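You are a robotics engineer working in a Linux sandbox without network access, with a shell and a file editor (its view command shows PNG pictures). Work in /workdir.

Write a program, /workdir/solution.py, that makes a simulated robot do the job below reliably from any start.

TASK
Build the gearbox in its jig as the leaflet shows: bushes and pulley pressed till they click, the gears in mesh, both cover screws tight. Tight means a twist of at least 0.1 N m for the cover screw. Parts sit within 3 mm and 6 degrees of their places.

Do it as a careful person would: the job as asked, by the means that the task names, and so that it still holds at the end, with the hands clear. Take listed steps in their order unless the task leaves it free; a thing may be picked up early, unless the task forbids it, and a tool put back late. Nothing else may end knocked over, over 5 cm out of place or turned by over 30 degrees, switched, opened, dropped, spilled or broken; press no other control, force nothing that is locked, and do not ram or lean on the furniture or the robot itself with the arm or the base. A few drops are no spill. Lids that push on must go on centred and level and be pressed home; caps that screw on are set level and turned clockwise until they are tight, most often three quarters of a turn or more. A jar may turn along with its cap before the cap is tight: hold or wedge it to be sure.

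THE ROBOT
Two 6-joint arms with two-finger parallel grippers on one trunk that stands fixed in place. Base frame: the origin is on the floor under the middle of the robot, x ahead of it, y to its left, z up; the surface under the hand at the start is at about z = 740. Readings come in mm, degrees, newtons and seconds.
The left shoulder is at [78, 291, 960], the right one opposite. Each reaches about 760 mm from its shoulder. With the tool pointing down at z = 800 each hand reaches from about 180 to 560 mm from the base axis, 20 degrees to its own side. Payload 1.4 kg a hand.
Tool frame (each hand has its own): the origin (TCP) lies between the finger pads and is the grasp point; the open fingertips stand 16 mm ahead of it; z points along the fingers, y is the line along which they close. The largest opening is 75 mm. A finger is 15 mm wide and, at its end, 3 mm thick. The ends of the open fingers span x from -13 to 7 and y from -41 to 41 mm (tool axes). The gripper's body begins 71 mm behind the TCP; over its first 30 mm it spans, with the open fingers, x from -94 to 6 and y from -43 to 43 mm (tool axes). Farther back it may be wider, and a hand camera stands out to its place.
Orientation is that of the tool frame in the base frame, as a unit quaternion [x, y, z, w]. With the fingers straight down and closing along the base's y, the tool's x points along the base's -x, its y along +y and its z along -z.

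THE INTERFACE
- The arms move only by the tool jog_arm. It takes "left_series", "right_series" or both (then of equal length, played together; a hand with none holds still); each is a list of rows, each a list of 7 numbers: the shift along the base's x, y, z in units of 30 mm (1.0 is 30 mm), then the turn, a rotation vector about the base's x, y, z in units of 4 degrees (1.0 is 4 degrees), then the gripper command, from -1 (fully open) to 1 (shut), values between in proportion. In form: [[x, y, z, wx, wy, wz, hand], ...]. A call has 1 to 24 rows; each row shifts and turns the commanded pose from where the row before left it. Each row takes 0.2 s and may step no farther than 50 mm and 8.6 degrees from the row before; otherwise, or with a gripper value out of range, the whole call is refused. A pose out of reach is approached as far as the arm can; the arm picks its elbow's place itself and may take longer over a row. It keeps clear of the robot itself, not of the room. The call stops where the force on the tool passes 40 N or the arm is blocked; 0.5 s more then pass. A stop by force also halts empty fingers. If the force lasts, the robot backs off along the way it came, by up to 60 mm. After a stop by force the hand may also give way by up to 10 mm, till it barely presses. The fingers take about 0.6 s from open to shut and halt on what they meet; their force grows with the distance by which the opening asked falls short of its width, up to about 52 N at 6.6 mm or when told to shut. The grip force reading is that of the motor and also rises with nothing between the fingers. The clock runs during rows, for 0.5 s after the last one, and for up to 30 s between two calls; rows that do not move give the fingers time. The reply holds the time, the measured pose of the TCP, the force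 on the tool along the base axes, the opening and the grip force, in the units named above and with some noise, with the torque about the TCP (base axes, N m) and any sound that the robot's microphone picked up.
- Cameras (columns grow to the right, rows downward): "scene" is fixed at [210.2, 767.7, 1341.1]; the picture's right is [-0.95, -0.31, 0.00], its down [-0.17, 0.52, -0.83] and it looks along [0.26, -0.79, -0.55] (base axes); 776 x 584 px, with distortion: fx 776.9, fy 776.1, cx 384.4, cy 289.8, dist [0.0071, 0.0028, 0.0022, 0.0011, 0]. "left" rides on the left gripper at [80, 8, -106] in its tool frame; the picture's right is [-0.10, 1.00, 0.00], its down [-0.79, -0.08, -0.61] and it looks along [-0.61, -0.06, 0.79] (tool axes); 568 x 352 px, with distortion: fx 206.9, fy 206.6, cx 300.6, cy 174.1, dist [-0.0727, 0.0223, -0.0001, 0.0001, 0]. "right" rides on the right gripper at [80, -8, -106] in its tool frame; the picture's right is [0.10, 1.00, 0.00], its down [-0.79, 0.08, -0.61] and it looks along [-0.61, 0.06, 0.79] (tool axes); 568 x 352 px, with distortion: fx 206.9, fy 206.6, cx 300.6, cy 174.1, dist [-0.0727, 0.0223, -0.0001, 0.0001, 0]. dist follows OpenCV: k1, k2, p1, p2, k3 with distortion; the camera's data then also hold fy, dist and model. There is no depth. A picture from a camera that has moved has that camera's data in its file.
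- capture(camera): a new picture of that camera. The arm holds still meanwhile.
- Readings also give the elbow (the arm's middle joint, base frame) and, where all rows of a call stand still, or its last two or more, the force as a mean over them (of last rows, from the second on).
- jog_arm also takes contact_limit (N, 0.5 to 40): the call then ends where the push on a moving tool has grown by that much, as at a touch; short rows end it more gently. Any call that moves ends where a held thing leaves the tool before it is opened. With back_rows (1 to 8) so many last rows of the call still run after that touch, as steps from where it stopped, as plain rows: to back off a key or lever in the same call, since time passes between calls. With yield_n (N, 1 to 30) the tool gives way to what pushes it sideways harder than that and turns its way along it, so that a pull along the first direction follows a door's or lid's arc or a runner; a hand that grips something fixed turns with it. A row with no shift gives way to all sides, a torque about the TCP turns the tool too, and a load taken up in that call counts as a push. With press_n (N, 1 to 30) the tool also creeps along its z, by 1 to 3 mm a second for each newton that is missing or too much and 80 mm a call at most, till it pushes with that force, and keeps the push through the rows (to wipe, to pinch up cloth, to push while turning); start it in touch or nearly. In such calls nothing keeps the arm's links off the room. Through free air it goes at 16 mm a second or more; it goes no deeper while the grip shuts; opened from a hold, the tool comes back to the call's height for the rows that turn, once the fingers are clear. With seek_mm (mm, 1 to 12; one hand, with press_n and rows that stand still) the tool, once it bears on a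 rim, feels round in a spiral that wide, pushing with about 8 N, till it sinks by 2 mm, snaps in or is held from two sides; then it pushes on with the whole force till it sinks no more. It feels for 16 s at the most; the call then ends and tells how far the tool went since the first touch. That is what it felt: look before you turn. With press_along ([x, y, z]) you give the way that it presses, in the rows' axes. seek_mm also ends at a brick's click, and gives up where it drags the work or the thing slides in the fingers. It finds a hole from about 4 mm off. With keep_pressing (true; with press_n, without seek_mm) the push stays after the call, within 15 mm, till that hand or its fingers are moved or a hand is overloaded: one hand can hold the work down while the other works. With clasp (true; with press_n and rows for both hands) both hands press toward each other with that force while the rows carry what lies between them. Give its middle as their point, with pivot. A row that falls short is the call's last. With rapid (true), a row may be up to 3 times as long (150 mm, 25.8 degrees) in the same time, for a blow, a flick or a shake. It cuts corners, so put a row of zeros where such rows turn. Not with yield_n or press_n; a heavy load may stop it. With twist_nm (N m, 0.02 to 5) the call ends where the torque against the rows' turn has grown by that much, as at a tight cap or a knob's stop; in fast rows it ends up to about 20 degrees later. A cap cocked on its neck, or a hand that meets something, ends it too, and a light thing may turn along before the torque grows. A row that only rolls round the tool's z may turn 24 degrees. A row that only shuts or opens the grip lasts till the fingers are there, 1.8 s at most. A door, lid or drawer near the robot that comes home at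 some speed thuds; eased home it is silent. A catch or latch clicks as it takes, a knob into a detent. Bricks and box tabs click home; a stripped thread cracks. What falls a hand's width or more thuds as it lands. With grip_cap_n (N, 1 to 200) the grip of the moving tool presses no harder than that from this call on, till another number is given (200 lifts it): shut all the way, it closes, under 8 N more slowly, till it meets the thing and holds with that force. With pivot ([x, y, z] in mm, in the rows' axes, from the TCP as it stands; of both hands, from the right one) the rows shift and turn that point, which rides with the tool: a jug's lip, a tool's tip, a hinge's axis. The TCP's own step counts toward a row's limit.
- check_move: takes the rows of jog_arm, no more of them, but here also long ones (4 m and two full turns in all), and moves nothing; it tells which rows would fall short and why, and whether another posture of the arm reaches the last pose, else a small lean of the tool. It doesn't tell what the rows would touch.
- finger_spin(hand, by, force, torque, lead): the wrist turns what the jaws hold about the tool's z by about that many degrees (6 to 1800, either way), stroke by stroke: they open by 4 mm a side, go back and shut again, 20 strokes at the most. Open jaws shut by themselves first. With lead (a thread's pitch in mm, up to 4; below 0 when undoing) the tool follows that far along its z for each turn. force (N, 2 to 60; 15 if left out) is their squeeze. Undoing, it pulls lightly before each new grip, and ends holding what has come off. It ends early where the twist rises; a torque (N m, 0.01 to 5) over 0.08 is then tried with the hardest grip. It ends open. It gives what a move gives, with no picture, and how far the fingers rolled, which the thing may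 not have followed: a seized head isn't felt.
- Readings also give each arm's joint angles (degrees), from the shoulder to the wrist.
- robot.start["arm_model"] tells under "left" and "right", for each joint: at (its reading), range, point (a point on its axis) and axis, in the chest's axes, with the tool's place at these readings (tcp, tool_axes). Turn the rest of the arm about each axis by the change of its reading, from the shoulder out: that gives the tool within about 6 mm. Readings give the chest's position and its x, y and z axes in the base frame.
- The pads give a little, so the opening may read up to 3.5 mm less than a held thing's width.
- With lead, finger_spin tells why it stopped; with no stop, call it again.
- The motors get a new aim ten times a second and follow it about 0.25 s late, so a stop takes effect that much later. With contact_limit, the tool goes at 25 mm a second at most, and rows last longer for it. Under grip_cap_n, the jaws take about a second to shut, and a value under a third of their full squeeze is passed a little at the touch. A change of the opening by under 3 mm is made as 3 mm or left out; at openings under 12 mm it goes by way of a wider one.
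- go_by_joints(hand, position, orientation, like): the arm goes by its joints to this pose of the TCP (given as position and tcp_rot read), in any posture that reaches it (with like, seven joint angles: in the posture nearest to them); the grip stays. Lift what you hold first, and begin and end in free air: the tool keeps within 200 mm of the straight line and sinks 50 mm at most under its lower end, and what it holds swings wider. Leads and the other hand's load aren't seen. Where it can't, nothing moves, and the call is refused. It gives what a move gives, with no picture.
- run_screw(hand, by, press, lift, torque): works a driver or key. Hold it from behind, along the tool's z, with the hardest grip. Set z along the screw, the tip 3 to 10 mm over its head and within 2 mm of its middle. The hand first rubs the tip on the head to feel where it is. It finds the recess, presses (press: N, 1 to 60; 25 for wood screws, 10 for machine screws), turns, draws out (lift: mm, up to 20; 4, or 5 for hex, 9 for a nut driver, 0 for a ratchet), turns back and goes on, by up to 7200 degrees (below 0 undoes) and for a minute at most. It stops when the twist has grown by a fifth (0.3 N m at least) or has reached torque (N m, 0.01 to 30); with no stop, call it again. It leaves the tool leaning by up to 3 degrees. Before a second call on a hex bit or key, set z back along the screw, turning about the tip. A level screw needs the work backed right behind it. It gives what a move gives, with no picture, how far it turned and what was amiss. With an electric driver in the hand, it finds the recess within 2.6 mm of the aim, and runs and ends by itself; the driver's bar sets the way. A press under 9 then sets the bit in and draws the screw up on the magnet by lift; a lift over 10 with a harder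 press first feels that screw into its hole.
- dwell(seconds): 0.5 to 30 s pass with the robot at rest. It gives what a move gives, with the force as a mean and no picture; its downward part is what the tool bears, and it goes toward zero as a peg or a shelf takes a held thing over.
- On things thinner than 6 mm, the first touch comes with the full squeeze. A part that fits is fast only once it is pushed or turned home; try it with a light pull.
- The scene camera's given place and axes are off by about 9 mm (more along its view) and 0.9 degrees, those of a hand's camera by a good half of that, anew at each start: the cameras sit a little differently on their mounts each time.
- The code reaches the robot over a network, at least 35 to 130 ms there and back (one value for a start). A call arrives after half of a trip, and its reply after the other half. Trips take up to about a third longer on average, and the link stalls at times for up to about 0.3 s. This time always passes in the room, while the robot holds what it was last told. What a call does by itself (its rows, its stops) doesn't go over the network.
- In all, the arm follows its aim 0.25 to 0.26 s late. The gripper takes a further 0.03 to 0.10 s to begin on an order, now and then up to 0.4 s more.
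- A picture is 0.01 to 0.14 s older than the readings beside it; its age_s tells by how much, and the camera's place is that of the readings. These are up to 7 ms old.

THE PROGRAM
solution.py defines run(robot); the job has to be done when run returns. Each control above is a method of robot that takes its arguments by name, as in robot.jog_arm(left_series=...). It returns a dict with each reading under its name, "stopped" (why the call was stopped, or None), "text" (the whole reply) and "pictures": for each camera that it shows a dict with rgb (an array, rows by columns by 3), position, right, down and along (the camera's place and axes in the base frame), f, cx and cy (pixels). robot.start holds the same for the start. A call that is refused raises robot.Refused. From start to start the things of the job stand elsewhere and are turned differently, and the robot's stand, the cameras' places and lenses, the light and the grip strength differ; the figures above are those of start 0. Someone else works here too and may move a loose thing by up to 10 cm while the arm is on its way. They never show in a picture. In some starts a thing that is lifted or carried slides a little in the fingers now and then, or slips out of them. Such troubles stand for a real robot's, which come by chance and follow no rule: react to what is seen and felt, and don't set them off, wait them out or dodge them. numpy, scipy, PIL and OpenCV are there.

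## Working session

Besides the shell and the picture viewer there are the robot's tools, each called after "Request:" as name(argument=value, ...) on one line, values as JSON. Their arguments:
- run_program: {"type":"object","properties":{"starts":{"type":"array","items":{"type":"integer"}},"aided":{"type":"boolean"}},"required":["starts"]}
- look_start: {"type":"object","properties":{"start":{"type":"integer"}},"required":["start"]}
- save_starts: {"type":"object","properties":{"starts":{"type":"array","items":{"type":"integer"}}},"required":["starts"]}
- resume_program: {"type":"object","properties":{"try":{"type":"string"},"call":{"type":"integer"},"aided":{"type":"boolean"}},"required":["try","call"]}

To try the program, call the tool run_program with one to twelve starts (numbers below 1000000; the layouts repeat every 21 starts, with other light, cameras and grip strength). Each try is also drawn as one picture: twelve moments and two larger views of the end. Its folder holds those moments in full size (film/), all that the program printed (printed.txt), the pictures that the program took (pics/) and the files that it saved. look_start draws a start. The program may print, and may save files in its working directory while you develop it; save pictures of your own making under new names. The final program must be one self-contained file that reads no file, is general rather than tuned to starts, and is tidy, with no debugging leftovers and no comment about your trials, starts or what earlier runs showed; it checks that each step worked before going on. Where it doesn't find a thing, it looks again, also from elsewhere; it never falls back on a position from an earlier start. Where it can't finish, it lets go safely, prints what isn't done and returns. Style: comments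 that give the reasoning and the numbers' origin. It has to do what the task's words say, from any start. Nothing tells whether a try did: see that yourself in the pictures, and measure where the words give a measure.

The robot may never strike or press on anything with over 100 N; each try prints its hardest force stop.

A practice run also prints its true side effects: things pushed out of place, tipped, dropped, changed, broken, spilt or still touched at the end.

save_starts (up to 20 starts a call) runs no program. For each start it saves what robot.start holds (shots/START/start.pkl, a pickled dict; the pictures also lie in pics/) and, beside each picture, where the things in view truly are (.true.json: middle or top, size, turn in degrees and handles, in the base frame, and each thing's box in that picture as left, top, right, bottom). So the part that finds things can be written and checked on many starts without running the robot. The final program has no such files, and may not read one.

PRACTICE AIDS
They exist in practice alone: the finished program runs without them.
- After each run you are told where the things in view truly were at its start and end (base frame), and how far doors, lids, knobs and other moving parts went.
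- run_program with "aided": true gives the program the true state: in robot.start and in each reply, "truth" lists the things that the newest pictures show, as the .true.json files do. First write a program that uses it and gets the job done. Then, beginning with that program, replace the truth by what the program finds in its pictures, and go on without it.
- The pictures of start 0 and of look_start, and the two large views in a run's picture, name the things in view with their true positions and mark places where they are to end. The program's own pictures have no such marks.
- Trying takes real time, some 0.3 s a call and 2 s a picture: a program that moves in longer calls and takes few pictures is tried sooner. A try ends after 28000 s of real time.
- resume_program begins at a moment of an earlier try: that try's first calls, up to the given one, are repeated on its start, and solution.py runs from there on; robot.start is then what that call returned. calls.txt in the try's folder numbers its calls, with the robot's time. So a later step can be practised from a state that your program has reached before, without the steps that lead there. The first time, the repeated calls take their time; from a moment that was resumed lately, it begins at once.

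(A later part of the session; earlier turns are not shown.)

```bash
cd /workdir && cat src/g_arm.py src/h_cell.py
```

```text
from b_kin import *
from f_world import *
# ---------------------------------------------------------------- the arms

def weight_torque(points, axes, weights):
    """Torque in N m on each joint from weights, each given as (joints that carry it, where, kg)."""
    torque = np.zeros(6)
    for carried_by, at, mass in weights:
        arm = at - points[:carried_by]
        torque[:carried_by] += 9.81e-3 * mass * (arm[:, 0] * axes[:carried_by, 1] - arm[:, 1] * axes[:carried_by, 0])
    return torque


class Calibration:
    """What lies between one arm's readings and its true pose, learnt from its camera's pictures.

    The rows are: joint offsets, sag per N m of weight, play in the gears, a nudge of the arm's base
    and a nudge of the camera on its mount. Sag, play and the base's tilt are what this make of arm
    measures on average; the spreads are how much one arm differs from the next."""

    USUAL = np.array([[0, 0.6, 0, 0, 0, 0], [0, 0.04, 0.04, 0.4, 0.85, 0], [0.11, 0.02, 0, 0, 0.06, 0.02],
                      [0, 0, 0, 0, -1.05, 0], [0, 0, 0, 0, 0, 0]])
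    SPREAD = np.array([[0.8, 0.8, 0.9, 3, 2.2, 2.8], [1e-3, 0.02, 0.04, 0.1, 0.3, 1e-3], [0.03, 0.01, 0.02, 0.02, 0.03, 0.02],
                       [12, 6, 5, 0.3, 0.45, 0.5], [4, 4, 5.5, 0.45, 0.45, 0.45]])
    # What stays unexplained from picture to picture, and between a finger's outline and its model.
    SCATTER = np.diag([0.45, 0.45, 0.3, 0.06, 0.06, 0.09]) ** 2
    FINGER_SCATTER = np.diag([0.3, 0.3, 0.3, 0.3, 0.3, 0.3]) ** 2

    def __init__(self, side):
        self.side, self.values = side, self.USUAL.copy()
        self.covariance = np.diag(self.SPREAD.ravel() ** 2)
        self.sightings, self.finger_sightings = [], []
        self.load = np.zeros(3), 0.0                # its middle in the tool frame, and its mass

    @property
    def base(self):
        return pose(BASES[self.side] + self.values[3, :3], turn(self.values[3, 3:])) @ pose(-BASES[self.side])

    @property
    def mount(self):
        return nudged(camera_mount(self.side), self.values[4])

    def bends(self, joints, play):
        """The three causes of a joint's error, each per unit of its value."""
        T, points, axes = forward(self.side, joints)
        # Rough masses of upper arm, forearm, wrist and gripper, and what the gripper carries.
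        weights = [(2, (points[1] + points[2]) / 2, 1.5), (3, (points[2] + points[3]) / 2, 1.0),
                   (4, (points[3] + points[4]) / 2, 0.4), (6, apply(T, (-36, 0, -106)), 1.0),
                   (6, apply(T, self.load[0]), self.load[1])]
        return np.array([np.ones(6), weight_torque(points, axes, weights), -play])

    def tool(self, joints, play):
        return self.base @ forward(self.side, joints + np.sum(self.values[:3] * self.bends(joints, play), 0))[0]

    def joints_for(self, T):
        """The joint readings at which the tool truly has the pose T, and their degrees to spare."""
        joints, spare = joints_for(self.side, inverse(self.base) @ T)
        joints = joints - np.sum(self.values[:3] * self.bends(joints, np.zeros(6)), 0)
        return joints, min(spare + 1.5, spare_at(joints))

    def camera(self, joints, play, bends=None):
        """The camera's true pose and its change with each of the thirty values."""
        bends = self.bends(joints, play) if bends is None else bends
        T, points, axes = forward(self.side, joints + np.sum(self.values[:3] * bends, 0))
        base = self.base
        T, points, axes = base @ T, apply(base, points), axes @ base[:3, :3].T
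        camera = T @ self.mount
        by_joint = np.c_[np.radians(np.cross(axes, camera[:3, 3] - points)), axes].T
        by_base = np.eye(6)
        by_base[:3, 3:] = np.radians(np.cross(np.eye(3), camera[:3, 3] - points[0])).T
        return camera, np.hstack([by_joint * b for b in bends] + [by_base, np.kron(np.eye(2), T[:3, :3])])

    def expect(self, joints, play):
        """Where the camera should be, with the covariance of that."""
        camera, slopes = self.camera(joints, play)
        return camera, slopes @ self.covariance @ slopes.T + self.SCATTER

    def saw_bench(self, joints, play, T, stiffness, pull):
        soften = np.linalg.inv(np.eye(6) + stiffness @ self.SCATTER)
        self.sightings.append((joints, self.bends(joints, play), T, soften @ stiffness, soften @ pull))
        # The first pictures are the most varied, the last ones are nearest to the work in hand.
        self.sightings = self.sightings[:24] + self.sightings[24:][-50:]
        self.solve()

    def saw_fingers(self, T, stiffness, pull):
        soften = np.linalg.inv(np.eye(6) + stiffness @ self.FINGER_SCATTER)
        self.finger_sightings.append((T, soften @ stiffness, soften @ pull))
        self.solve()

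    def solve(self):
        for _ in range(3 if len(self.sightings) < 12 else 1):
            normal = np.diag(self.SPREAD.ravel() ** -2.0)
            wish = normal @ (self.USUAL - self.values).ravel()
            terms = [(*self.camera(joints, None, bends), *rest) for joints, bends, *rest in self.sightings]
            terms += [(self.mount, np.eye(30)[24:], *seen) for seen in self.finger_sightings]
            for expected, slopes, T, stiffness, pull in terms:
                miss = step_between(expected, T)
                weight = 1.0 if len(self.sightings) < 8 else 1 / np.sqrt(1 + miss @ stiffness @ miss / 20)
                normal = normal + weight * slopes.T @ stiffness @ slopes
                wish = wish + weight * slopes.T @ (stiffness @ miss + pull)
            self.covariance = np.linalg.inv(normal)
            self.values = self.values + (self.covariance @ wish).reshape(5, 6)


class Arm:
    """One arm: its readings, its true pose, and moves given as true poses."""

    # Degrees by which friction holds each joint behind its command, measured in free air.
    DRAG = np.array([0.13, 0.4, 0.25, 0.3, 0.28, 0.22])
    # N m for each degree that a joint is held off its command, measured by pressing on the bench.
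    STIFFNESS = np.radians([80.0, 80, 80, 10, 10, 10])

    def __init__(self, robot, side):
        self.robot, self.side = robot, side
        self.calibration = Calibration(side)
        self.joints, self.play, self.droop = None, np.zeros(6), np.zeros(6)
        self.held, self.held_at = None, None
        self.note(robot.start)
        self.command, self.grip = self.read.copy(), 1 - self.opening / 37.5

    def note(self, reply):
        self.reply = reply
        reading = lambda name: reply[f"{self.side}_{name}"]
        self.read = pose(reading("position"), Rotation.from_quat(reading("tcp_rot")).as_matrix())
        self.opening, self.force = reading("opening"), np.array(reply.get(f"{self.side}_mean force", reading("force")))
        self.torque = np.array(reading("ft_torque"))
        joints = joints_for(self.side, self.read)[0]
        if self.joints is not None:
            self.play = np.clip(self.play + (joints - self.joints) / 0.15, -1, 1)
        self.joints = joints
        self.place(self.calibration.tool(self.joints, self.play))

    def carry(self, part, held_at=None):
        self.held, self.held_at = part, held_at
        self.calibration.load = (apply(held_at, part.middle), MASSES.get(part.name, 0.0)) if part else (np.zeros(3), 0.0)

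    def place(self, T):
        self.T = T
        if self.held:
            self.held.T = self.T @ self.held_at

    @property
    def at(self):
        return self.T[:3, 3]

    def jog(self, commands, opening=None, rest=0, **options):
        """Send commanded poses, one row each unless it is too long. Gives the last reply."""
        if opening is not None:
            self.grip = 1 - np.clip(opening, 0, 75) / 37.5
        steps, last = [], self.command
        for T in commands:
            step = step_between(last, T)
            count = int(np.ceil(max(norm(step[:3]) / 45, norm(step[3:]) / 8, 1)))
            steps, last = steps + [step / count] * count, T
        steps += [np.zeros(6)] * rest
        for first in range(0, len(steps), 24):
            batch = steps[first:first + 24]
            rows = [[*map(float, step / [30, 30, 30, 4, 4, 4]), float(self.grip)] for step in batch]
            reply = self.robot.jog_arm(**{f"{self.side}_series": rows}, **options)
            self.note(reply)
            for step in batch:
                self.command = nudged(self.command, step)
            if reply["stopped"] or "out of reach" in reply["text"]:
                self.command = self.read.copy()
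                break
        return reply

    def bias(self, joints):
        """How far the command has to lie from the joints for them to stay where they are."""
        T, points, axes = forward(self.side, joints)
        middle, mass = self.calibration.load
        return self.droop - weight_torque(points, axes, [(6, apply(T, middle), mass)]) / self.STIFFNESS

    def follow(self, path, learn=0.0, **options):
        """Run along a row of joint angles, each command led by the joints' drag and droop.

        In free air, the share `learn` of the miss at the end is put down to droop."""
        commands, last = [], self.joints
        lead = joints_for(self.side, self.command)[0] - self.joints - self.bias(self.joints)
        for joints in path:
            lead = np.clip(lead + 2 * (joints - last), -self.DRAG, self.DRAG)
            commands.append(forward(self.side, joints + lead + self.bias(joints))[0])
            last = joints
        reply = self.jog(commands, **options)
        if not reply["stopped"]:
            self.droop = np.clip(self.droop + learn * (last - self.joints), -3, 3)
        return reply

    def line(self, T, speed=60.0, **options):
        """Go straight to the true pose T at about `speed` mm a second, slower at both ends."""
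        step = step_between(self.T, T)
        rows = max(norm(step[:3]), 3 * norm(step[3:]), 0.1) / (0.2 * speed)
        offset = self.joints - self.calibration.joints_for(self.T)[0]
        shares = eased(rows) if speed > 15 else np.linspace(0, 1, int(np.ceil(rows)) + 1)[1:]
        return self.follow([self.calibration.joints_for(nudged(self.T, step * share))[0] + offset * (1 - share)
                            for share in shares], **options)

    def settle(self, T, within=0.6, upward=1.0, tries=4):
        """Creep to T in free air till the miss is `within` mm sideways and `upward` mm in height."""
        for _ in range(tries):
            miss = step_between(self.T, T)
            if norm(miss[:2]) < within and abs(miss[2]) < upward and norm(miss[3:]) < 0.8:
                return
            self.line(T, 10 if norm(miss[:3]) < 6 else 40, learn=0.4)

    def push(self, force, rows=3, start=None, **options):
        """Bear on what is under the hand with a force given in base axes, by as much command as the
        soft joints need for it. A plain overshoot would push some 30 degrees aslant."""
        start = joints_for(self.side, self.command)[0] if start is None else start
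        T, points, axes = forward(self.side, self.joints)
        at = apply(T, self.held_at[:3, 3] if self.held and self.held.reach < 40 else (0, 0, 12))
        bend = np.sum(np.cross(at - points, force) * axes, axis=1) / 1000 / self.STIFFNESS
        return self.jog([forward(self.side, start + bend * n / rows)[0] for n in range(1, rows + 1)], rest=1, **options)

    def set_opening(self, opening, **options):
        return self.jog([], opening, rest=3, **options)


def eased(rows):
    """Shares of a way that would take `rows` rows at full speed, starting and ending gently."""
    speeds = np.r_[0.4, 0.8, np.ones(max(0, int(np.ceil(rows - 2.4)))), 0.7, 0.35, 0.15]
    return np.cumsum(speeds) / speeds.sum()
from e_vision import *
from g_arm import *
# ---------------------------------------------------------------- the workplace: looking and travelling

class Cell:
    """Both arms and all that is known to stand on the bench."""

    def __init__(self, robot):
        self.robot = robot
        self.arms = {side: Arm(robot, side) for side in SIDES}
        self.fixtures, self.parts = {}, []
        self.skins = {}

    @property
    def things(self):
        return [*self.fixtures.values(), *self.parts]

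    def landmarks(self):
        return [self.fixtures[name] for name in ("jig", "rack", "holder")] + [p for p in self.parts if p.sure]

    def scene(self, view):
        """All that a hand camera's view may show, with its own hand where it belongs in the picture."""
        arm = self.arms[view.side]
        tool = view.T @ inverse(arm.calibration.mount)
        if arm.held:
            arm.held.T = tool @ arm.held_at
        return self.things + [Thing("hand", hand_solids(arm.side, arm.opening, False), tool), self.body(self.arms[OTHER[view.side]])]

    def look(self, arm, without=()):
        """Take a picture, find the camera's true pose from it and improve the arm's calibration."""
        view = View(self.robot.capture(camera=arm.side)["pictures"][arm.side], arm.side)
        prior, spread = arm.calibration.expect(arm.joints, arm.play)
        view.T = prior.copy()
        landmarks = [thing for thing in self.landmarks() if thing not in without and thing is not arm.held]
        doubt = np.sqrt(np.diag(spread))
        doubt = doubt[3:].max() + doubt[:3].max() / 4                   # degrees, for things 230 mm away
        if doubt > 1.2:
            swing_view(view, landmarks, self.scene(view), min(2.2 * doubt, 9))
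        stiffness, pull, view.matched, expected = fit_view(view, landmarks, lambda: self.scene(view), prior, spread,
                                                           12 if doubt > 1.2 else 4)
        if view.matched >= max(25, 0.4 * expected):
            arm.calibration.saw_bench(arm.joints, arm.play, view.T, stiffness, pull)
        else:
            view.T, view.matched = prior, 0
        view.surprise = step_between(prior, view.T)
        arm.place(view.T @ inverse(arm.calibration.mount))
        return view

    def sight_fingers(self, arm, view):
        """Find where the camera sits on the hand, from the empty fingers' outline in a view."""
        calibration, kept = arm.calibration, view.T
        fingers = [Thing("fingers", finger_solids(75 if arm.opening > 73 else arm.opening, BLACK), pose())]
        prior, spread = calibration.mount, calibration.covariance[24:, 24:] + calibration.FINGER_SCATTER
        view.T = prior.copy()
        if not calibration.finger_sightings:
            swing_view(view, fingers, fingers, 7)
        stiffness, pull, matched, expected = fit_view(view, fingers, lambda: fingers, prior, spread, 7, nearest=-26)
        if matched > 0.6 * expected:
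            calibration.saw_fingers(view.T, stiffness, pull)
        view.T = kept
        return matched / max(expected, 1)

    def body(self, arm):
        """An arm's hand and forearm as a thing to keep clear of."""
        T, points, _ = forward(arm.side, arm.joints)
        links = apply(inverse(T), np.vstack([np.linspace(points[2], points[3], 4), points[4:5]]))
        return Thing("arm", hand_solids(arm.side, arm.opening) + [box(*[(c - 45, c + 45) for c in p], UNKNOWN) for p in links], arm.T)

    def skin(self, arm, opening):
        """Points on the hand, each with the extra room that it needs: little at the fingertips,
        whose place is known best."""
        key = arm.side, round(opening)
        if key not in self.skins:
            points = surface_points(hand_solids(*key), lambda middle: 4 if middle[2] > -20 else 8 if middle[2] > -55 else 14)
            self.skins[key] = points, np.interp(points[:, 2], (-70, -10), (5, 0))
        return self.skins[key]

    def clearance(self, arm, T, opening, things, carried=None):
        """The least distance from any of the things to the arm with its tool at T, and to the
        points `carried` (in the tool frame)."""
        points, room = self.skin(arm, opening)
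        if carried is not None:
            points, room = np.vstack([points, carried]), np.r_[room, np.zeros(len(carried))]
        joints = forward(arm.side, joints_for(arm.side, T)[0])[1]
        links = np.vstack([np.linspace(joints[2], joints[3], 6), joints[4:5]])
        points, room = np.vstack([apply(T, points), links]), np.r_[room, np.full(len(links), 48.0)]
        return min((gap_to(points, thing, room + 30) - room).min() for thing in things)

    def route(self, arm, T, opening=None, wanted=12.0):
        """Joint angles along a clear way to T, or None. The joints move in step, and in the
        middle of the way the shoulder lifts and the elbow folds as far as is needed."""
        start, goal = arm.joints, arm.calibration.joints_for(T)[0]
        opening = max(arm.opening, opening or 0)
        things = [thing for thing in self.things if thing is not arm.held] + [self.body(self.arms[OTHER[arm.side]])]
        carried = apply(arm.held_at, arm.held.skin) if arm.held else None
        tool = lambda joints: arm.calibration.tool(joints, arm.play)
        ends = [self.clearance(arm, tool(joints), opening, things, carried) - 1.5 for joints in (start, goal)]
        share = np.linspace(0, 1, 41)
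        for lift, fold, steep in ((0, 0, 1), (4, 0, 2), (8, 2, 2), (14, 5, 2), (14, 5, 5), (22, 10, 3), (22, 10, 7), (32, 20, 4), (32, 20, 9)):
            arch = np.minimum(1, steep * np.sin(np.pi * share))[:, None] * [0, -lift, fold, 0, 0, 0]
            onward = np.clip(0.5 + (share - 0.5) * (1 + 0.05 * (steep - 1)), 0, 1)
            path = start + onward[:, None] * (goal - start) + arch
            poses = [tool(joints) for joints in path]
            steps = np.array([step_between(a, b) for a, b in zip(poses, poses[1:])])
            gone = np.r_[0, np.cumsum(np.maximum(norm(steps[:, :3]), 4.5 * norm(steps[:, 3:])) + 1e-6)]
            along = lambda mm: np.array([np.interp(mm, gone, column) for column in path.T]).T
            checks = np.arange(8, gone[-1], 12)
            needs = np.minimum(wanted, np.minimum(ends[0] + checks / 5, ends[1] + (gone[-1] - checks) / 5))
            if all(spare_at(joints) > 0 and self.clearance(arm, tool(joints), opening, things, carried) > need
                   for joints, need in zip(along(checks), needs)):
                return along(eased(gone[-1] / 32) * gone[-1])
        return None

    def travel(self, arm, T, opening=None):
        path = self.route(arm, T, opening)
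        if path is None:
            raise Failed("no clear way for the arm")
        reply = arm.follow(path, learn=0.15, opening=opening)
        if reply["stopped"]:
            raise Failed(f"the {arm.side} arm was stopped on its way: {reply['stopped']}")

    def viewpoints(self, arm, target, distance, elevation, bearing=None):
        """Tool poses from which the camera sees `target` clear of the fingers, best first: from about
        this distance, this many degrees above the level and, if given, looking in this direction."""
        mount, radial = arm.calibration.mount, heading(target - BASES[arm.side])
        axes = np.array([tool_axes(radial + yaw, pitch) for yaw in range(-120, 121, 20) for pitch in range(-42, 51, 7)])
        poses, costs = [], []
        for (u, v), far in itertools.product(((0, -0.3), (0, -0.5), (-0.45, -0.35), (0.45, -0.35)), (1, 1.25, 1.6)):
            rays = axes @ mount[:3, :3] @ unit(np.array([u, v, 1]))
            T = np.tile(np.eye(4), (len(axes), 1, 1))
            T[:, :3, :3], T[:, :3, 3] = axes, target - far * distance * rays - axes @ mount[:3, 3]
            joints, spare = joints_for(arm.side, inverse(arm.calibration.base) @ T)
            cost = (np.abs(np.degrees(np.arcsin(-rays[:, 2])) - elevation) / 12 + 4 * (far - 1) + abs(u) + abs(v)
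                    + np.abs(joints - arm.joints).max(1) / 70)
            if bearing is not None:
                cost += np.abs(wrap(heading(rays.T) - bearing)) / 20
            poses.append(T)
            costs.append(np.where((spare > 6) & (T[:, 2, 3] > TABLE + 35), cost, np.inf))
        poses, costs = np.vstack(poses), np.concatenate(costs)
        things = [thing for thing in self.things if thing is not arm.held]
        for number in np.argsort(costs)[:min(250, np.isfinite(costs).sum())]:
            T = poses[number]
            eye = apply(T, mount[:3, 3])
            blocked = cast(eye, unit(target - eye)[None], things)[0][0] < norm(target - eye) - 30
            if not blocked and self.clearance(arm, T, 75, things) > 16 and self.route(arm, T, 75) is not None:
                yield T

    def peer(self, arm, target, distance=150, elevation=60, bearing=None, without=()):
        """Go and look at a point; None if this arm can't get a view of it."""
        for T in self.viewpoints(arm, np.asarray(target, float), distance, elevation, bearing):
            self.travel(arm, T, None if arm.held else 75)
            return self.look(arm, without)
        return None

    def park(self, arm):
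        """Out to the arm's own side, above everything on the bench."""
        side = 1 if arm.side == "left" else -1
        self.travel(arm, forward(arm.side, np.array([12.0 * side, 0, 95, 72, 0, 0]))[0])
```

```bash
cd /workdir && cat src/i_plan.py src/j_hands.py aid.py ex9.py show.py
```

```text
from h_cell import *
# ---------------------------------------------------------------- choosing grasps

# For each part: the width where it is held, and how far above its foot the fingers end, as a rule and at most.
HOLDS = {"case": (59.0, 11.0, 14), "cover": (59.0, 6.0, 14), "bush": (14.1, 7.3, 10), "stepped shaft": (8.0, 32.0, 38),
         "short shaft": (8.0, 30.0, 36), "black shaft": (8.0, 34.0, 50), "cream gear": (20.5, 12.0, 19),
         "pinion": (13.5, 12.0, 20), "spacer": (14.0, 2.0, 5), "blue gear": (16.2, 9.0, 12.5), "pulley": (32.0, 1.5, 9),
         "screw": (9.6, 1.2, 2.5)}
PITCHES = range(-50, 61, 5)


def tool_over(point, yaw, pitch):
    """The tool's pose at which the fingers reach down to `point`, the pads' ends right above it."""
    R = tool_axes(yaw, pitch)
    # A fingertip's two corners are rounded by 3 mm about these points.
    lowest = min(R[2] @ corner for corner in ((4, 0, 13), (-3.8, 0, 13))) - 3
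    middle = R @ (np.interp(pitch, (-45, -15, 0, 15, 45), (-8, -2.5, 0, 1.5, 2.5)), 0, 12)
    return pose(np.asarray(point) - [middle[0], middle[1], lowest], R)


class Grip:
    """A way to hold a part: the tool's pose in the part's frame, the width between the pads, the gap
    beside each pad as the hand comes down, and a cost for what makes it less sure than the best."""

    def __init__(self, T, width, cost, slack=5.0):
        self.T, self.width, self.cost, self.slack = T, width, cost, slack


@functools.cache
def grips(name, makeshift=False):
    """The ways to hold a part. Makeshift ones only serve to fetch it out of a tight or far place."""
    # The finger's edges slope evenly, and the camera sees best, at a pitch of about 15 degrees.
    slant = lambda pitch: ((pitch - 15) / 35) ** 2
    if name in ("case", "cover"):
        across = [Grip(tool_over((x, 0, height), 0, pitch), 59.0, slant(pitch) / 2 + (x / 30) ** 2 + extra)
                  for pitch in PITCHES for x in range(-60, 61, 15)
                  for height, extra in ((HOLDS[name][1], 0), (14, 1))[:2 if pitch > 45 else 1]]
        by_end_wall = [Grip(tool_over((65 * end, 0, 11), 90, pitch), 14.0, 2 + slant(pitch)) for pitch in PITCHES for end in (-1, 1)]
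        return across + by_end_wall if name == "case" else across
    variants = [(0, 0, 5)] + makeshift * [(0, 0, 2.5), (-4, 0, 2.5), (4, 0, 2.5), (0, 1, 2.5), (-4, 1, 2.5), (4, 1, 2.5)]
    width, height, highest = HOLDS[name]
    found = []
    for pitch, (aside, high, slack) in itertools.product(PITCHES, variants):
        cost = slant(pitch) + abs(aside) / 2 + 2 * high + (5 - slack) / 2
        if name == "screw":
            found += [Grip(inverse(lying(0, 0, 0)) @ tool_over((31.5 + aside / 2, 0, TABLE + (height, highest)[high]), yaw, pitch),
                           width, cost / 2, slack) for yaw in (0, 180)]
        elif pitch >= -25:
            found.append(Grip(tool_over((aside, 0, (height, highest)[high]), 0, pitch), width, cost, slack))
    return found


def likenesses(name, T):
    """The poses in which a part at T looks the same and can be held in the same way."""
    step = 180 if name in ("case", "cover") else 360 if lean(T) > 45 else 10
    return np.array([T @ upright(0, 0, 0, yaw) for yaw in range(0, 360, step)])


class Stop:
    """A pose at which a hand takes or leaves a part, coming straight down by `rise` mm."""

    def __init__(self, cell, arm, part_T, grip, opening, rise, things, least):
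        self.cell, self.arm, self.part_T, self.grip, self.T = cell, arm, part_T, grip, part_T @ grip.T
        self.opening, self.rise, self.things, self.least = opening, rise, things, least

    def room(self):
        # The fingertips come close to whatever the part stands on, so the lowest pose counts less.
        room = self.cell.clearance(self.arm, self.T, self.opening, self.things)
        room = room + 8 if room > 0 else -1
        for height in (5, *np.arange(15, self.rise + 6, 12)) if room > 0 else ():
            room = min(room, self.cell.clearance(self.arm, shifted(self.T, height * UP), self.opening, self.things))
        return room

    @property
    def cost(self):
        return np.inf if self.room < 1.0 else self.least + 6 / self.room


def strain(arm, T, rise):
    """How awkward tool poses are for the arm: a nearly stretched arm is unsteady, and a wrist far
    round leaves no room to correct."""
    both = np.array([T, T])
    both[1, :, 2, 3] += rise
    joints, spare = joints_for(arm.side, inverse(arm.calibration.base) @ both)
    joints = joints - arm.calibration.values[0]
    spare = np.minimum(spare + 1.5, np.minimum(joints - LOWEST, HIGHEST - joints).min(-1)).min(0)
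    return np.where(spare < 2, np.inf, 12 / np.maximum(spare, 2) + (joints[0, :, 4] / 70) ** 2 + (joints[0, :, 5] / 130) ** 2)


def cheapest(candidates):
    """The best of some stops, without working out the room of those that can't win."""
    best, lowest = None, np.inf
    for stop in candidates:
        if stop.least + 0.8 >= lowest:
            break
        if stop.cost < lowest:
            best, lowest = stop, stop.cost
    return best


class Planner:
    """Works out how to bring one part to its place: in one go, or by way of a rest on the bench,
    where it is taken again with another grip or by the other hand."""

    def __init__(self, cell, part):
        self.cell, self.part, self.known = cell, part, {}
        self.things = [thing for thing in cell.things if thing is not part]

    def stops(self, arm, grip, T, slack, rise):
        """The reachable stops for a grip on the part at T, the least awkward first."""
        key = arm.side, id(grip), T.tobytes(), slack, rise
            poses = likenesses(self.part.name, T)
            least = strain(arm, poses @ grip.T, rise)
            self.known[key] = [Stop(self.cell, arm, poses[n], grip, min(75, grip.width + 2 * slack), rise, self.things, least[n])
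                               for n in np.argsort(least) if least[n] < np.inf]

    def leg(self, start, goal, rises, makeshift=False, limit=np.inf):
        """The best way to take the part at `start` and leave it at `goal`: its cost and the two stops."""
        pairs = []
        for arm, grip in itertools.product(self.cell.arms.values(), grips(self.part.name, makeshift)):
            picks = self.stops(arm, grip, start, grip.slack, rises[0])
            places = picks and self.stops(arm, grip, goal, 3.0, rises[1])
            if places:
                pairs.append((grip.cost + picks[0].least + places[0].least, grip, picks, places))
        best = limit, None, None
        for least, grip, picks, places in sorted(pairs, key=lambda pair: pair[0]):
            if least + 1.5 >= best[0]:
                break
            place = cheapest(places)
            pick = place and cheapest(picks)
            if pick and grip.cost + pick.cost + place.cost < best[0]:
                best = grip.cost + pick.cost + place.cost, pick, place
        return best

    def rests(self):
        """Free places on the bench for the part, those with most room and nearest to an arm first."""
        name, jig = self.part.name, self.cell.fixtures["jig"].at
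        spots = jig + np.array(list(itertools.product(range(-205, 60, 15), range(-165, 290, 15), [0])))
        others = [thing for thing in self.things if thing.name != "bench"]
        room = np.min([gap_to(spots + 5 * UP, thing, 90) for thing in others], axis=0)
        out = np.min([norm((spots - base)[:, :2]) for base in BASES.values()], axis=0)
        rank, chosen = np.maximum(np.abs(out - 390), 40) / 4 - np.minimum(room, 70), []
        for n in np.argsort(rank):
            if room[n] > min(self.part.reach, 30) + 12 and all(norm(spots[n] - other) > 50 for other in chosen):
                chosen.append(spots[n])
        for spot in chosen[:14]:
            for yaw in range(0, 360, 30) if name == "screw" else range(0, 180, 15) if name in ("case", "cover") else [0]:
                T = lying(*(spot - 20 * circle(np.radians(yaw)))[:2], yaw) if name == "screw" else upright(*spot, yaw)
                skin = apply(T, self.part.skin)
                if (skin[:, :2] > jig[:2] - [225, 900]).all() and skin[:, 1].max() < jig[1] + 300 \
                        and min(gap_to(skin, thing).min() for thing in others) > 10:
                    yield T

    def first_leg(self, goal, rise, out_of=20):
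        """The two stops of the first carry toward `goal`, and whether that ends at the goal."""
        lowest, pick, place = self.leg(self.part.T, goal, (out_of, rise))
        best = pick, place, True
        detour = 6.0
        for rest in self.rests() if lowest > detour + 4 else ():
            onward = self.leg(rest, goal, (20, rise), limit=lowest - detour - 2)
            if onward[1]:
                cost, pick, place = self.leg(self.part.T, rest, (out_of, 15), True, lowest - detour - onward[0])
                if pick:
                    lowest, best = cost + detour + onward[0], (pick, place, False)
        return best
from i_plan import *
# ---------------------------------------------------------------- taking, holding and putting down

# Where to try a part that misses its hole: the chamfers catch it from about a millimetre off.
SEARCH = np.vstack([np.zeros((2, 3)), 1.2 * circle(np.radians([0, 180, 60, 240, 120, 300])),
                    2.3 * circle(np.radians(np.arange(12) * 150))])


class Hands(Cell):
    """Takes parts and brings them to where they are wanted."""

    def tell(self, *words):
        pass

    def locate(self, part, view, doubt=1.5):
        """Refine where a part lies, from a new view and those that showed it before."""
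        part.sightings = part.sightings[-4:] + [(view, self.scene(view))]
        yaw = 2 * doubt if part.name in ("case", "cover", "screw") else 0
        spread = spread_of(shift=(doubt, doubt, 0), turns=(0, 0, yaw), lever=part.at - apply(part.T, part.middle))
        return fit_thing(part, part.sightings, spread, 4 if doubt < 2 else 12)

    def take(self, part, stop):
        arm, racked = stop.arm, "shaft" in part.name
        part.T = stop.part_T
        target = lambda height=0.0: shifted(part.T @ stop.grip.T, height * UP)
        self.travel(arm, target(stop.rise), stop.opening)
        for height in (7, 0):
            view = self.look(arm, [part])
            if not racked:
                before = part.T.copy()
                self.tell("locate", view.matched, view.surprise, self.locate(part, view)[1], step_between(before, part.T))
            arm.line(target(height), 40 if height else 12, learn=0.5)
        arm.settle(target(), 1.2, 0.8)
        self.tell("at grasp", step_between(arm.T, target()))
        arm.jog([], 0, rest=7)
        stood, nominal = part.T, inverse(stop.grip.T)
        arm.held, arm.held_at, part.sightings, part.sure = part, nominal, [], False
        view = self.look(arm)
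        # The pads centre the part and square it to them; in their plane it stays as it stood.
        arm.grasped = nudged(nominal, step_between(nominal, inverse(arm.T) @ stood) * [1, 0, 1, 0, 1, 0])
        self.tell("opening", arm.opening, stop.grip.width, view.matched, view.surprise, step_between(nominal, inverse(arm.T) @ stood))
        arm.carry(part, arm.grasped)
        up = shifted(arm.T, stop.rise * UP)
        arm.line(up, 30, learn=0.5)
        self.tell("lifted", step_between(arm.T, up), arm.droop)
        self.check_hold(arm, self.look(arm))

    def check_hold(self, arm, view):
        """Refine how the held part sits in the fingers."""
        part, arm.held_at = arm.held, arm.grasped
        scene = self.scene(view)
        spread = spread_of(arm.T, (0.6, 0.3, 0.6), (0.3, 0.7, 0.3), part.at - apply(arm.T, (0, 0, 10)))
        covariance, share = fit_thing(part, [(view, scene)], spread)
        arm.held_at = inverse(arm.T) @ part.T
        self.tell("in hand", part.name, round(share, 2), step_between(arm.grasped, arm.held_at), "cam", view.matched, view.surprise)
        return share

    def hover(self, arm, goal, height, within=0.5):
        """Hold the part `height` above the pose `goal`, by sight."""
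        target = lambda: shifted(goal @ inverse(arm.held_at), height * UP)
        arm.line(target(), 30, learn=0.5)
        self.check_hold(arm, self.look(arm))
        arm.settle(target(), within)
        self.tell("hover", step_between(arm.held.T, shifted(goal, height * UP)))

    def lower(self, arm, goal, height, speed=12, **options):
        """Send the held part straight to `height` above `goal`; gives the height that it got to."""
        arm.line(shifted(goal @ inverse(arm.held_at), height * UP), speed, **options)
        return arm.held.at[2] - goal[2, 3]

    def thread(self, arm, goal, mouth, force=4.0):
        """Start the held part into its hole, or onto its shaft, which it meets `mouth` mm above `goal`.

        The arm is too soft to slide a part about, so it sets it down, bears on it to let the chamfers
        guide it, and lifts it to try again a little aside. Gives the goal as it was found."""
        for number, aside in enumerate(SEARCH):
            aim = shifted(goal, aside)
            if number % 4 == 0:
                self.hover(arm, aim, mouth + 3)
            else:
                self.lower(arm, aim, mouth + 3, learn=0.2)
                arm.settle(shifted(aim @ inverse(arm.held_at), (mouth + 2.5) * UP), 0.6, 1.2, 2)
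            self.lower(arm, aim, mouth - 3, 10)
            met = arm.held.at - goal[:3, 3]
            arm.push(-force * UP)
            self.tell("try", number, aside[:2], met, arm.held.at - goal[:3, 3], arm.force)
            if arm.held.at[2] - goal[2, 3] < mouth - 3.2:
                return shifted(goal, (arm.held.at - goal[:3, 3]) * [0.5, 0.5, 0])
            self.lower(arm, aim, mouth + 3, 20)
        raise Failed(f"the {arm.held.name} would not go in")

    def press_home(self, arm):
        """Press till the snap is heard. The kit's push fits take up to 25 N."""
        start = joints_for(arm.side, arm.command)[0]
        for force in (16, 30, 35):
            reply = arm.push(-force * UP, 5, start)
            self.tell("press", force, arm.force)
            arm.jog([forward(arm.side, start)[0]], rest=1)
            if "snap" in reply["text"] or "click" in reply["text"]:
                return True
        return False

    def let_go(self, arm, slack=3.0):
        arm.carry(None)
        arm.jog([], arm.opening + 2 * slack + 2, rest=5)
from devlib import *
from h_cell import *
np.set_printoptions(linewidth=200,suppress=True,precision=2)
def log(*a):
    with open('log.txt','a') as f: print(*a,file=f)
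class Spy:
    """keeps the latest truth, and every picture with readings"""
    def __init__(s,robot): s.r=robot;s.start=robot.start;s.Refused=robot.Refused;s.truth=robot.start.get('truth');s.n=0
    def __getattr__(s,name):
        def f(**k):
            r=getattr(s.r,name)(**k);s.n+=1
            if r.get('truth'): s.truth=r['truth']
            s.last=r
            if name!='capture' and any(sounds(r)): log('  !!',name,s.n,*sounds(r))
            return r
        return f
def setup(robot):
    robot=Spy(robot);c=Cell(robot);c.parts=true_things(robot.start['truth'])
    c.jig=[p for p in c.parts if p.name=='stepped shaft'][0].at[:2]+[160,200];c.fixtures=fixtures(c.jig)
    for p in c.parts: p.sure=p.name not in('case','cover','screw','black shaft')
    return c
def cam_pose(side,eye,yaw,pitch):
    R=tool_axes(yaw,pitch);return pose(np.array(eye)-R@camera_mount(side)[:3,3],R)
def calibrate(c,a,keep=None):
    sg=1 if a.side=='left' else -1;rng=np.random.default_rng(2);n=0
    for dy,pitch,d,rel in[(40,-10,230,0),(60,25,220,-50),(0,25,200,50),(20,0,170,-100),(0,40,180,0),(-40,-20,170,40),(0,10,150,0)]:
        tgt=np.array([c.jig[0]-20,c.jig[1]+dy*sg,750]);yaw=heading(tgt-BASES[a.side])+rel*sg
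        for dp in(0,8,16,24,32):
            R=tool_axes(yaw,pitch+dp);T=pose(tgt-R@(camera_mount(a.side)[:3,3]+d*unit(np.array([-.25,0,1]))),R)
            if a.calibration.joints_for(T)[1]>3 and c.clearance(a,T,75,c.things)>22 and c.route(a,T,75) is not None: break
        else: log('skip',rel);continue
        c.travel(a,T,(75,0)[n%2]);n+=1;t=time.process_time();v=c.look(a);log(a.side,'cal',pitch+dp,v.matched,v.surprise,c.sight_fingers(a,v),'%.2f'%(time.process_time()-t))
        if keep is not None: keep.append(dict(side=a.side,pic=c.robot.last['pictures'][a.side],T=v.T,opening=a.opening,mount=a.calibration.mount))
    log(a.calibration.values)

def save(c,name):
    r=c.robot;c.robot=None
    for a in c.arms.values(): a.robot=None
    pickle.dump((c,r.truth),open(f'state_{name}.pkl','wb'));c.robot=r
    for a in c.arms.values(): a.robot=r
    log('STATE',name,'call',r.n+getattr(c,'n0',0));c.calls=r.n+getattr(c,'n0',0)
    open(f'state_{name}.n','w').write(str(c.calls))
def restore(robot,path):
    c,truth=pickle.load(open(path,'rb'));c.robot=Spy(robot);c.robot.truth=truth;c.n0=int(open(path.replace('.pkl','.n')).read())
    for a in c.arms.values(): a.robot=c.robot
    return c
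NAME={v:k for k,v in KIND.items()}
def truth_of(c,p):
    ts=[t for t in c.robot.truth if t['name']==NAME.get(p.name,p.name)]
    if not ts: return None
    m=apply(p.T,p.middle);t=min(ts,key=lambda t:norm(np.array(t['centre'])-m))
    return 'true %s tilt %s yaw %s | est %s lean %.1f'%(t['centre'],t.get('tilt'),t.get('yaw'),m.round(1),lean(p.T))
from j_hands import *
def load(robot,path,fresh=False):
    c=restore(robot,path);c.__class__=Hands;Hands.tell=staticmethod(log)
    for a in c.arms.values():
        if not hasattr(a.calibration,'load'): a.carry(None)
    c.fixtures=fixtures(c.jig);c.skins={}
    for p in c.parts:
        q=Part(p.name,p.T);q.sure=p.sure;p.__dict__.update(q.__dict__)
    if fresh:
        c.parts=true_things(pickle.load(open('/workdir/shots/0/truth.pkl','rb')))
        for p in c.parts: p.sure=p.name not in('case','cover','screw','black shaft')
    return c
def part(c,name,n=0): return [p for p in c.parts if p.name==name][n]
def shot(c,arm,name=''):
    v=c.look(arm);K=pickle.load(open('log.pkl','rb')) if os.path.exists('log.pkl') else []
    K.append(dict(name=name,pic=c.robot.last['pictures'][arm.side],side=arm.side,T=v.T,opening=arm.opening,mount=arm.calibration.mount,parts=[(p.name,p.T.copy()) for p in c.parts]));pickle.dump(K,open('log.pkl','wb'));return v
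import os

def sounds(r): return [l for l in r['text'].split('\n') if not l.startswith(('left_','right_','left ','right ','chest','time','stops so'))],r['stopped']

from pl2 import desc
class Moved(Exception): pass
def fetch(c,p,G,rise,out=20):
    for k in range(4):
        a,b,fin=Planner(c,p).first_leg(G,rise,out);log('=====',p.name,desc(a),desc(b),fin);arm=a.arm
        o=c.arms[OTHER[arm.side]]
        if abs(o.at[1])<300: c.park(o)
        c.travel(arm,shifted(a.T,a.rise*UP),a.opening);c.look(arm,[p])
        ts=[np.array(t['centre']) for t in c.robot.truth if t['name']==NAME.get(p.name,p.name)]
        ts=[t for t in ts if not any(q is not p and norm(apply(q.T,q.middle)-t)<5 for q in c.parts)]
        t=min(ts,key=lambda t:norm(t-p.at));d=(t-apply(p.T,p.middle))*[1,1,0]
        if norm(d)>4: log('MOVED',d);p.T=shifted(p.T,d);p.sightings=[];continue
        c.take(p,a);log(truth_of(c,p))
        c.travel(arm,shifted(b.part_T@inverse(arm.held_at),b.rise*UP));c.check_hold(arm,c.look(arm))
        if fin: return arm,b.part_T
        c.hover(arm,b.part_T,4);c.lower(arm,b.part_T,-1.5);leave(c,arm,p,b.part_T,15)
def leave(c,arm,p,goal,rise):
    c.let_go(arm);p.T=goal;arm.line(shifted(arm.T,rise*UP),30);v=shot(c,arm,p.name);log(truth_of(c,p));p.sure='shaft' not in p.name and p.name!='screw'
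from aid import *
def run(robot):
    c=load(robot,'/workdir/runs/016_start0/state_case.pkl')
    case=part(c,'case');case.T=upright(*c.jig,750,90)
    for n,y in((1,31.5),(0,0),(2,-31.5)):
        p=part(c,'bush',n);arm,G=fetch(c,p,upright(c.jig[0],c.jig[1]+y,752),25)
        g=c.thread(arm,G,6);log(c.lower(arm,g,0));log(c.press_home(arm));leave(c,arm,p,G,25)
    save(c,'bushes')
    for name,y in(('stepped shaft',31.5),('short shaft',0),('black shaft',-31.5)):
        p=part(c,name);arm,G=fetch(c,p,upright(c.jig[0],c.jig[1]+y,752),30,25)
        g=c.thread(arm,G,14);log(c.lower(arm,g,-3),arm.force);leave(c,arm,p,G,30)
    save(c,'shafts')
    for name,y,z,mouth in(('cream gear',0,766,32),('pinion',31.5,766,46)):
        p=part(c,name);arm,G=fetch(c,p,upright(c.jig[0],c.jig[1]+y,z),mouth+8)
        g=c.thread(arm,G,mouth);log(c.lower(arm,g,-3),arm.force);shot(c,arm,'down');log(truth_of(c,p))
        c.goal=G;c.arm=arm.side
        if name=='pinion': save(c,'pinion')
        leave(c,arm,p,G,45)
"""show.py RUN i,j,k [zoom w] : shots with the model's outline"""
from views import *
import glob
def overlay(d,jig,w=200,s=3.2,centre=None,lines=True,gamma=.65):
    v=mk(d);parts=[Part(n,T) for n,T in d['parts']];fx=list(fixtures(jig).values())
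    tool=v.T@inverse(d.get('mount',camera_mount(d['side'])))
    c=v.project(apply(tool,(0,0,14)) if centre is None else centre)[0]
    im,off=zoom(v,c,w,w*.7,s,gamma)
    if lines:
        e=Edges(v,parts+fx[1:4],parts+fx+[Thing('h',hand_solids(d['side'],d['opening'],False),tool)],2.5)
        for p in (e.pixels-off+.5)*s-.5: cv2.circle(im,tuple(np.rint(p*16).astype(int)),14,(0,255,255),-1,16,4)
    cv2.putText(im,d.get('name',''),(5,18),0,.6,(255,255,255),2)
    return im
if __name__=='__main__':
    f=glob.glob(f'runs/{sys.argv[1]}*/log.pkl')[0];K=pickle.load(open(f,'rb'));jig=layout(int(f.split('start')[1].split('/')[0]))[0]
    w=float(sys.argv[3]) if len(sys.argv)>3 else 200;idx=range(len(K)) if sys.argv[2]=='all' else eval('['+sys.argv[2]+']')
    cols=int(sys.argv[5]) if len(sys.argv)>5 else 2
    mont([overlay(K[i],jig,w,1300/cols/w,lines=len(sys.argv)<5 or sys.argv[4]=='1') for i in idx],'v/a.png',cols)
```

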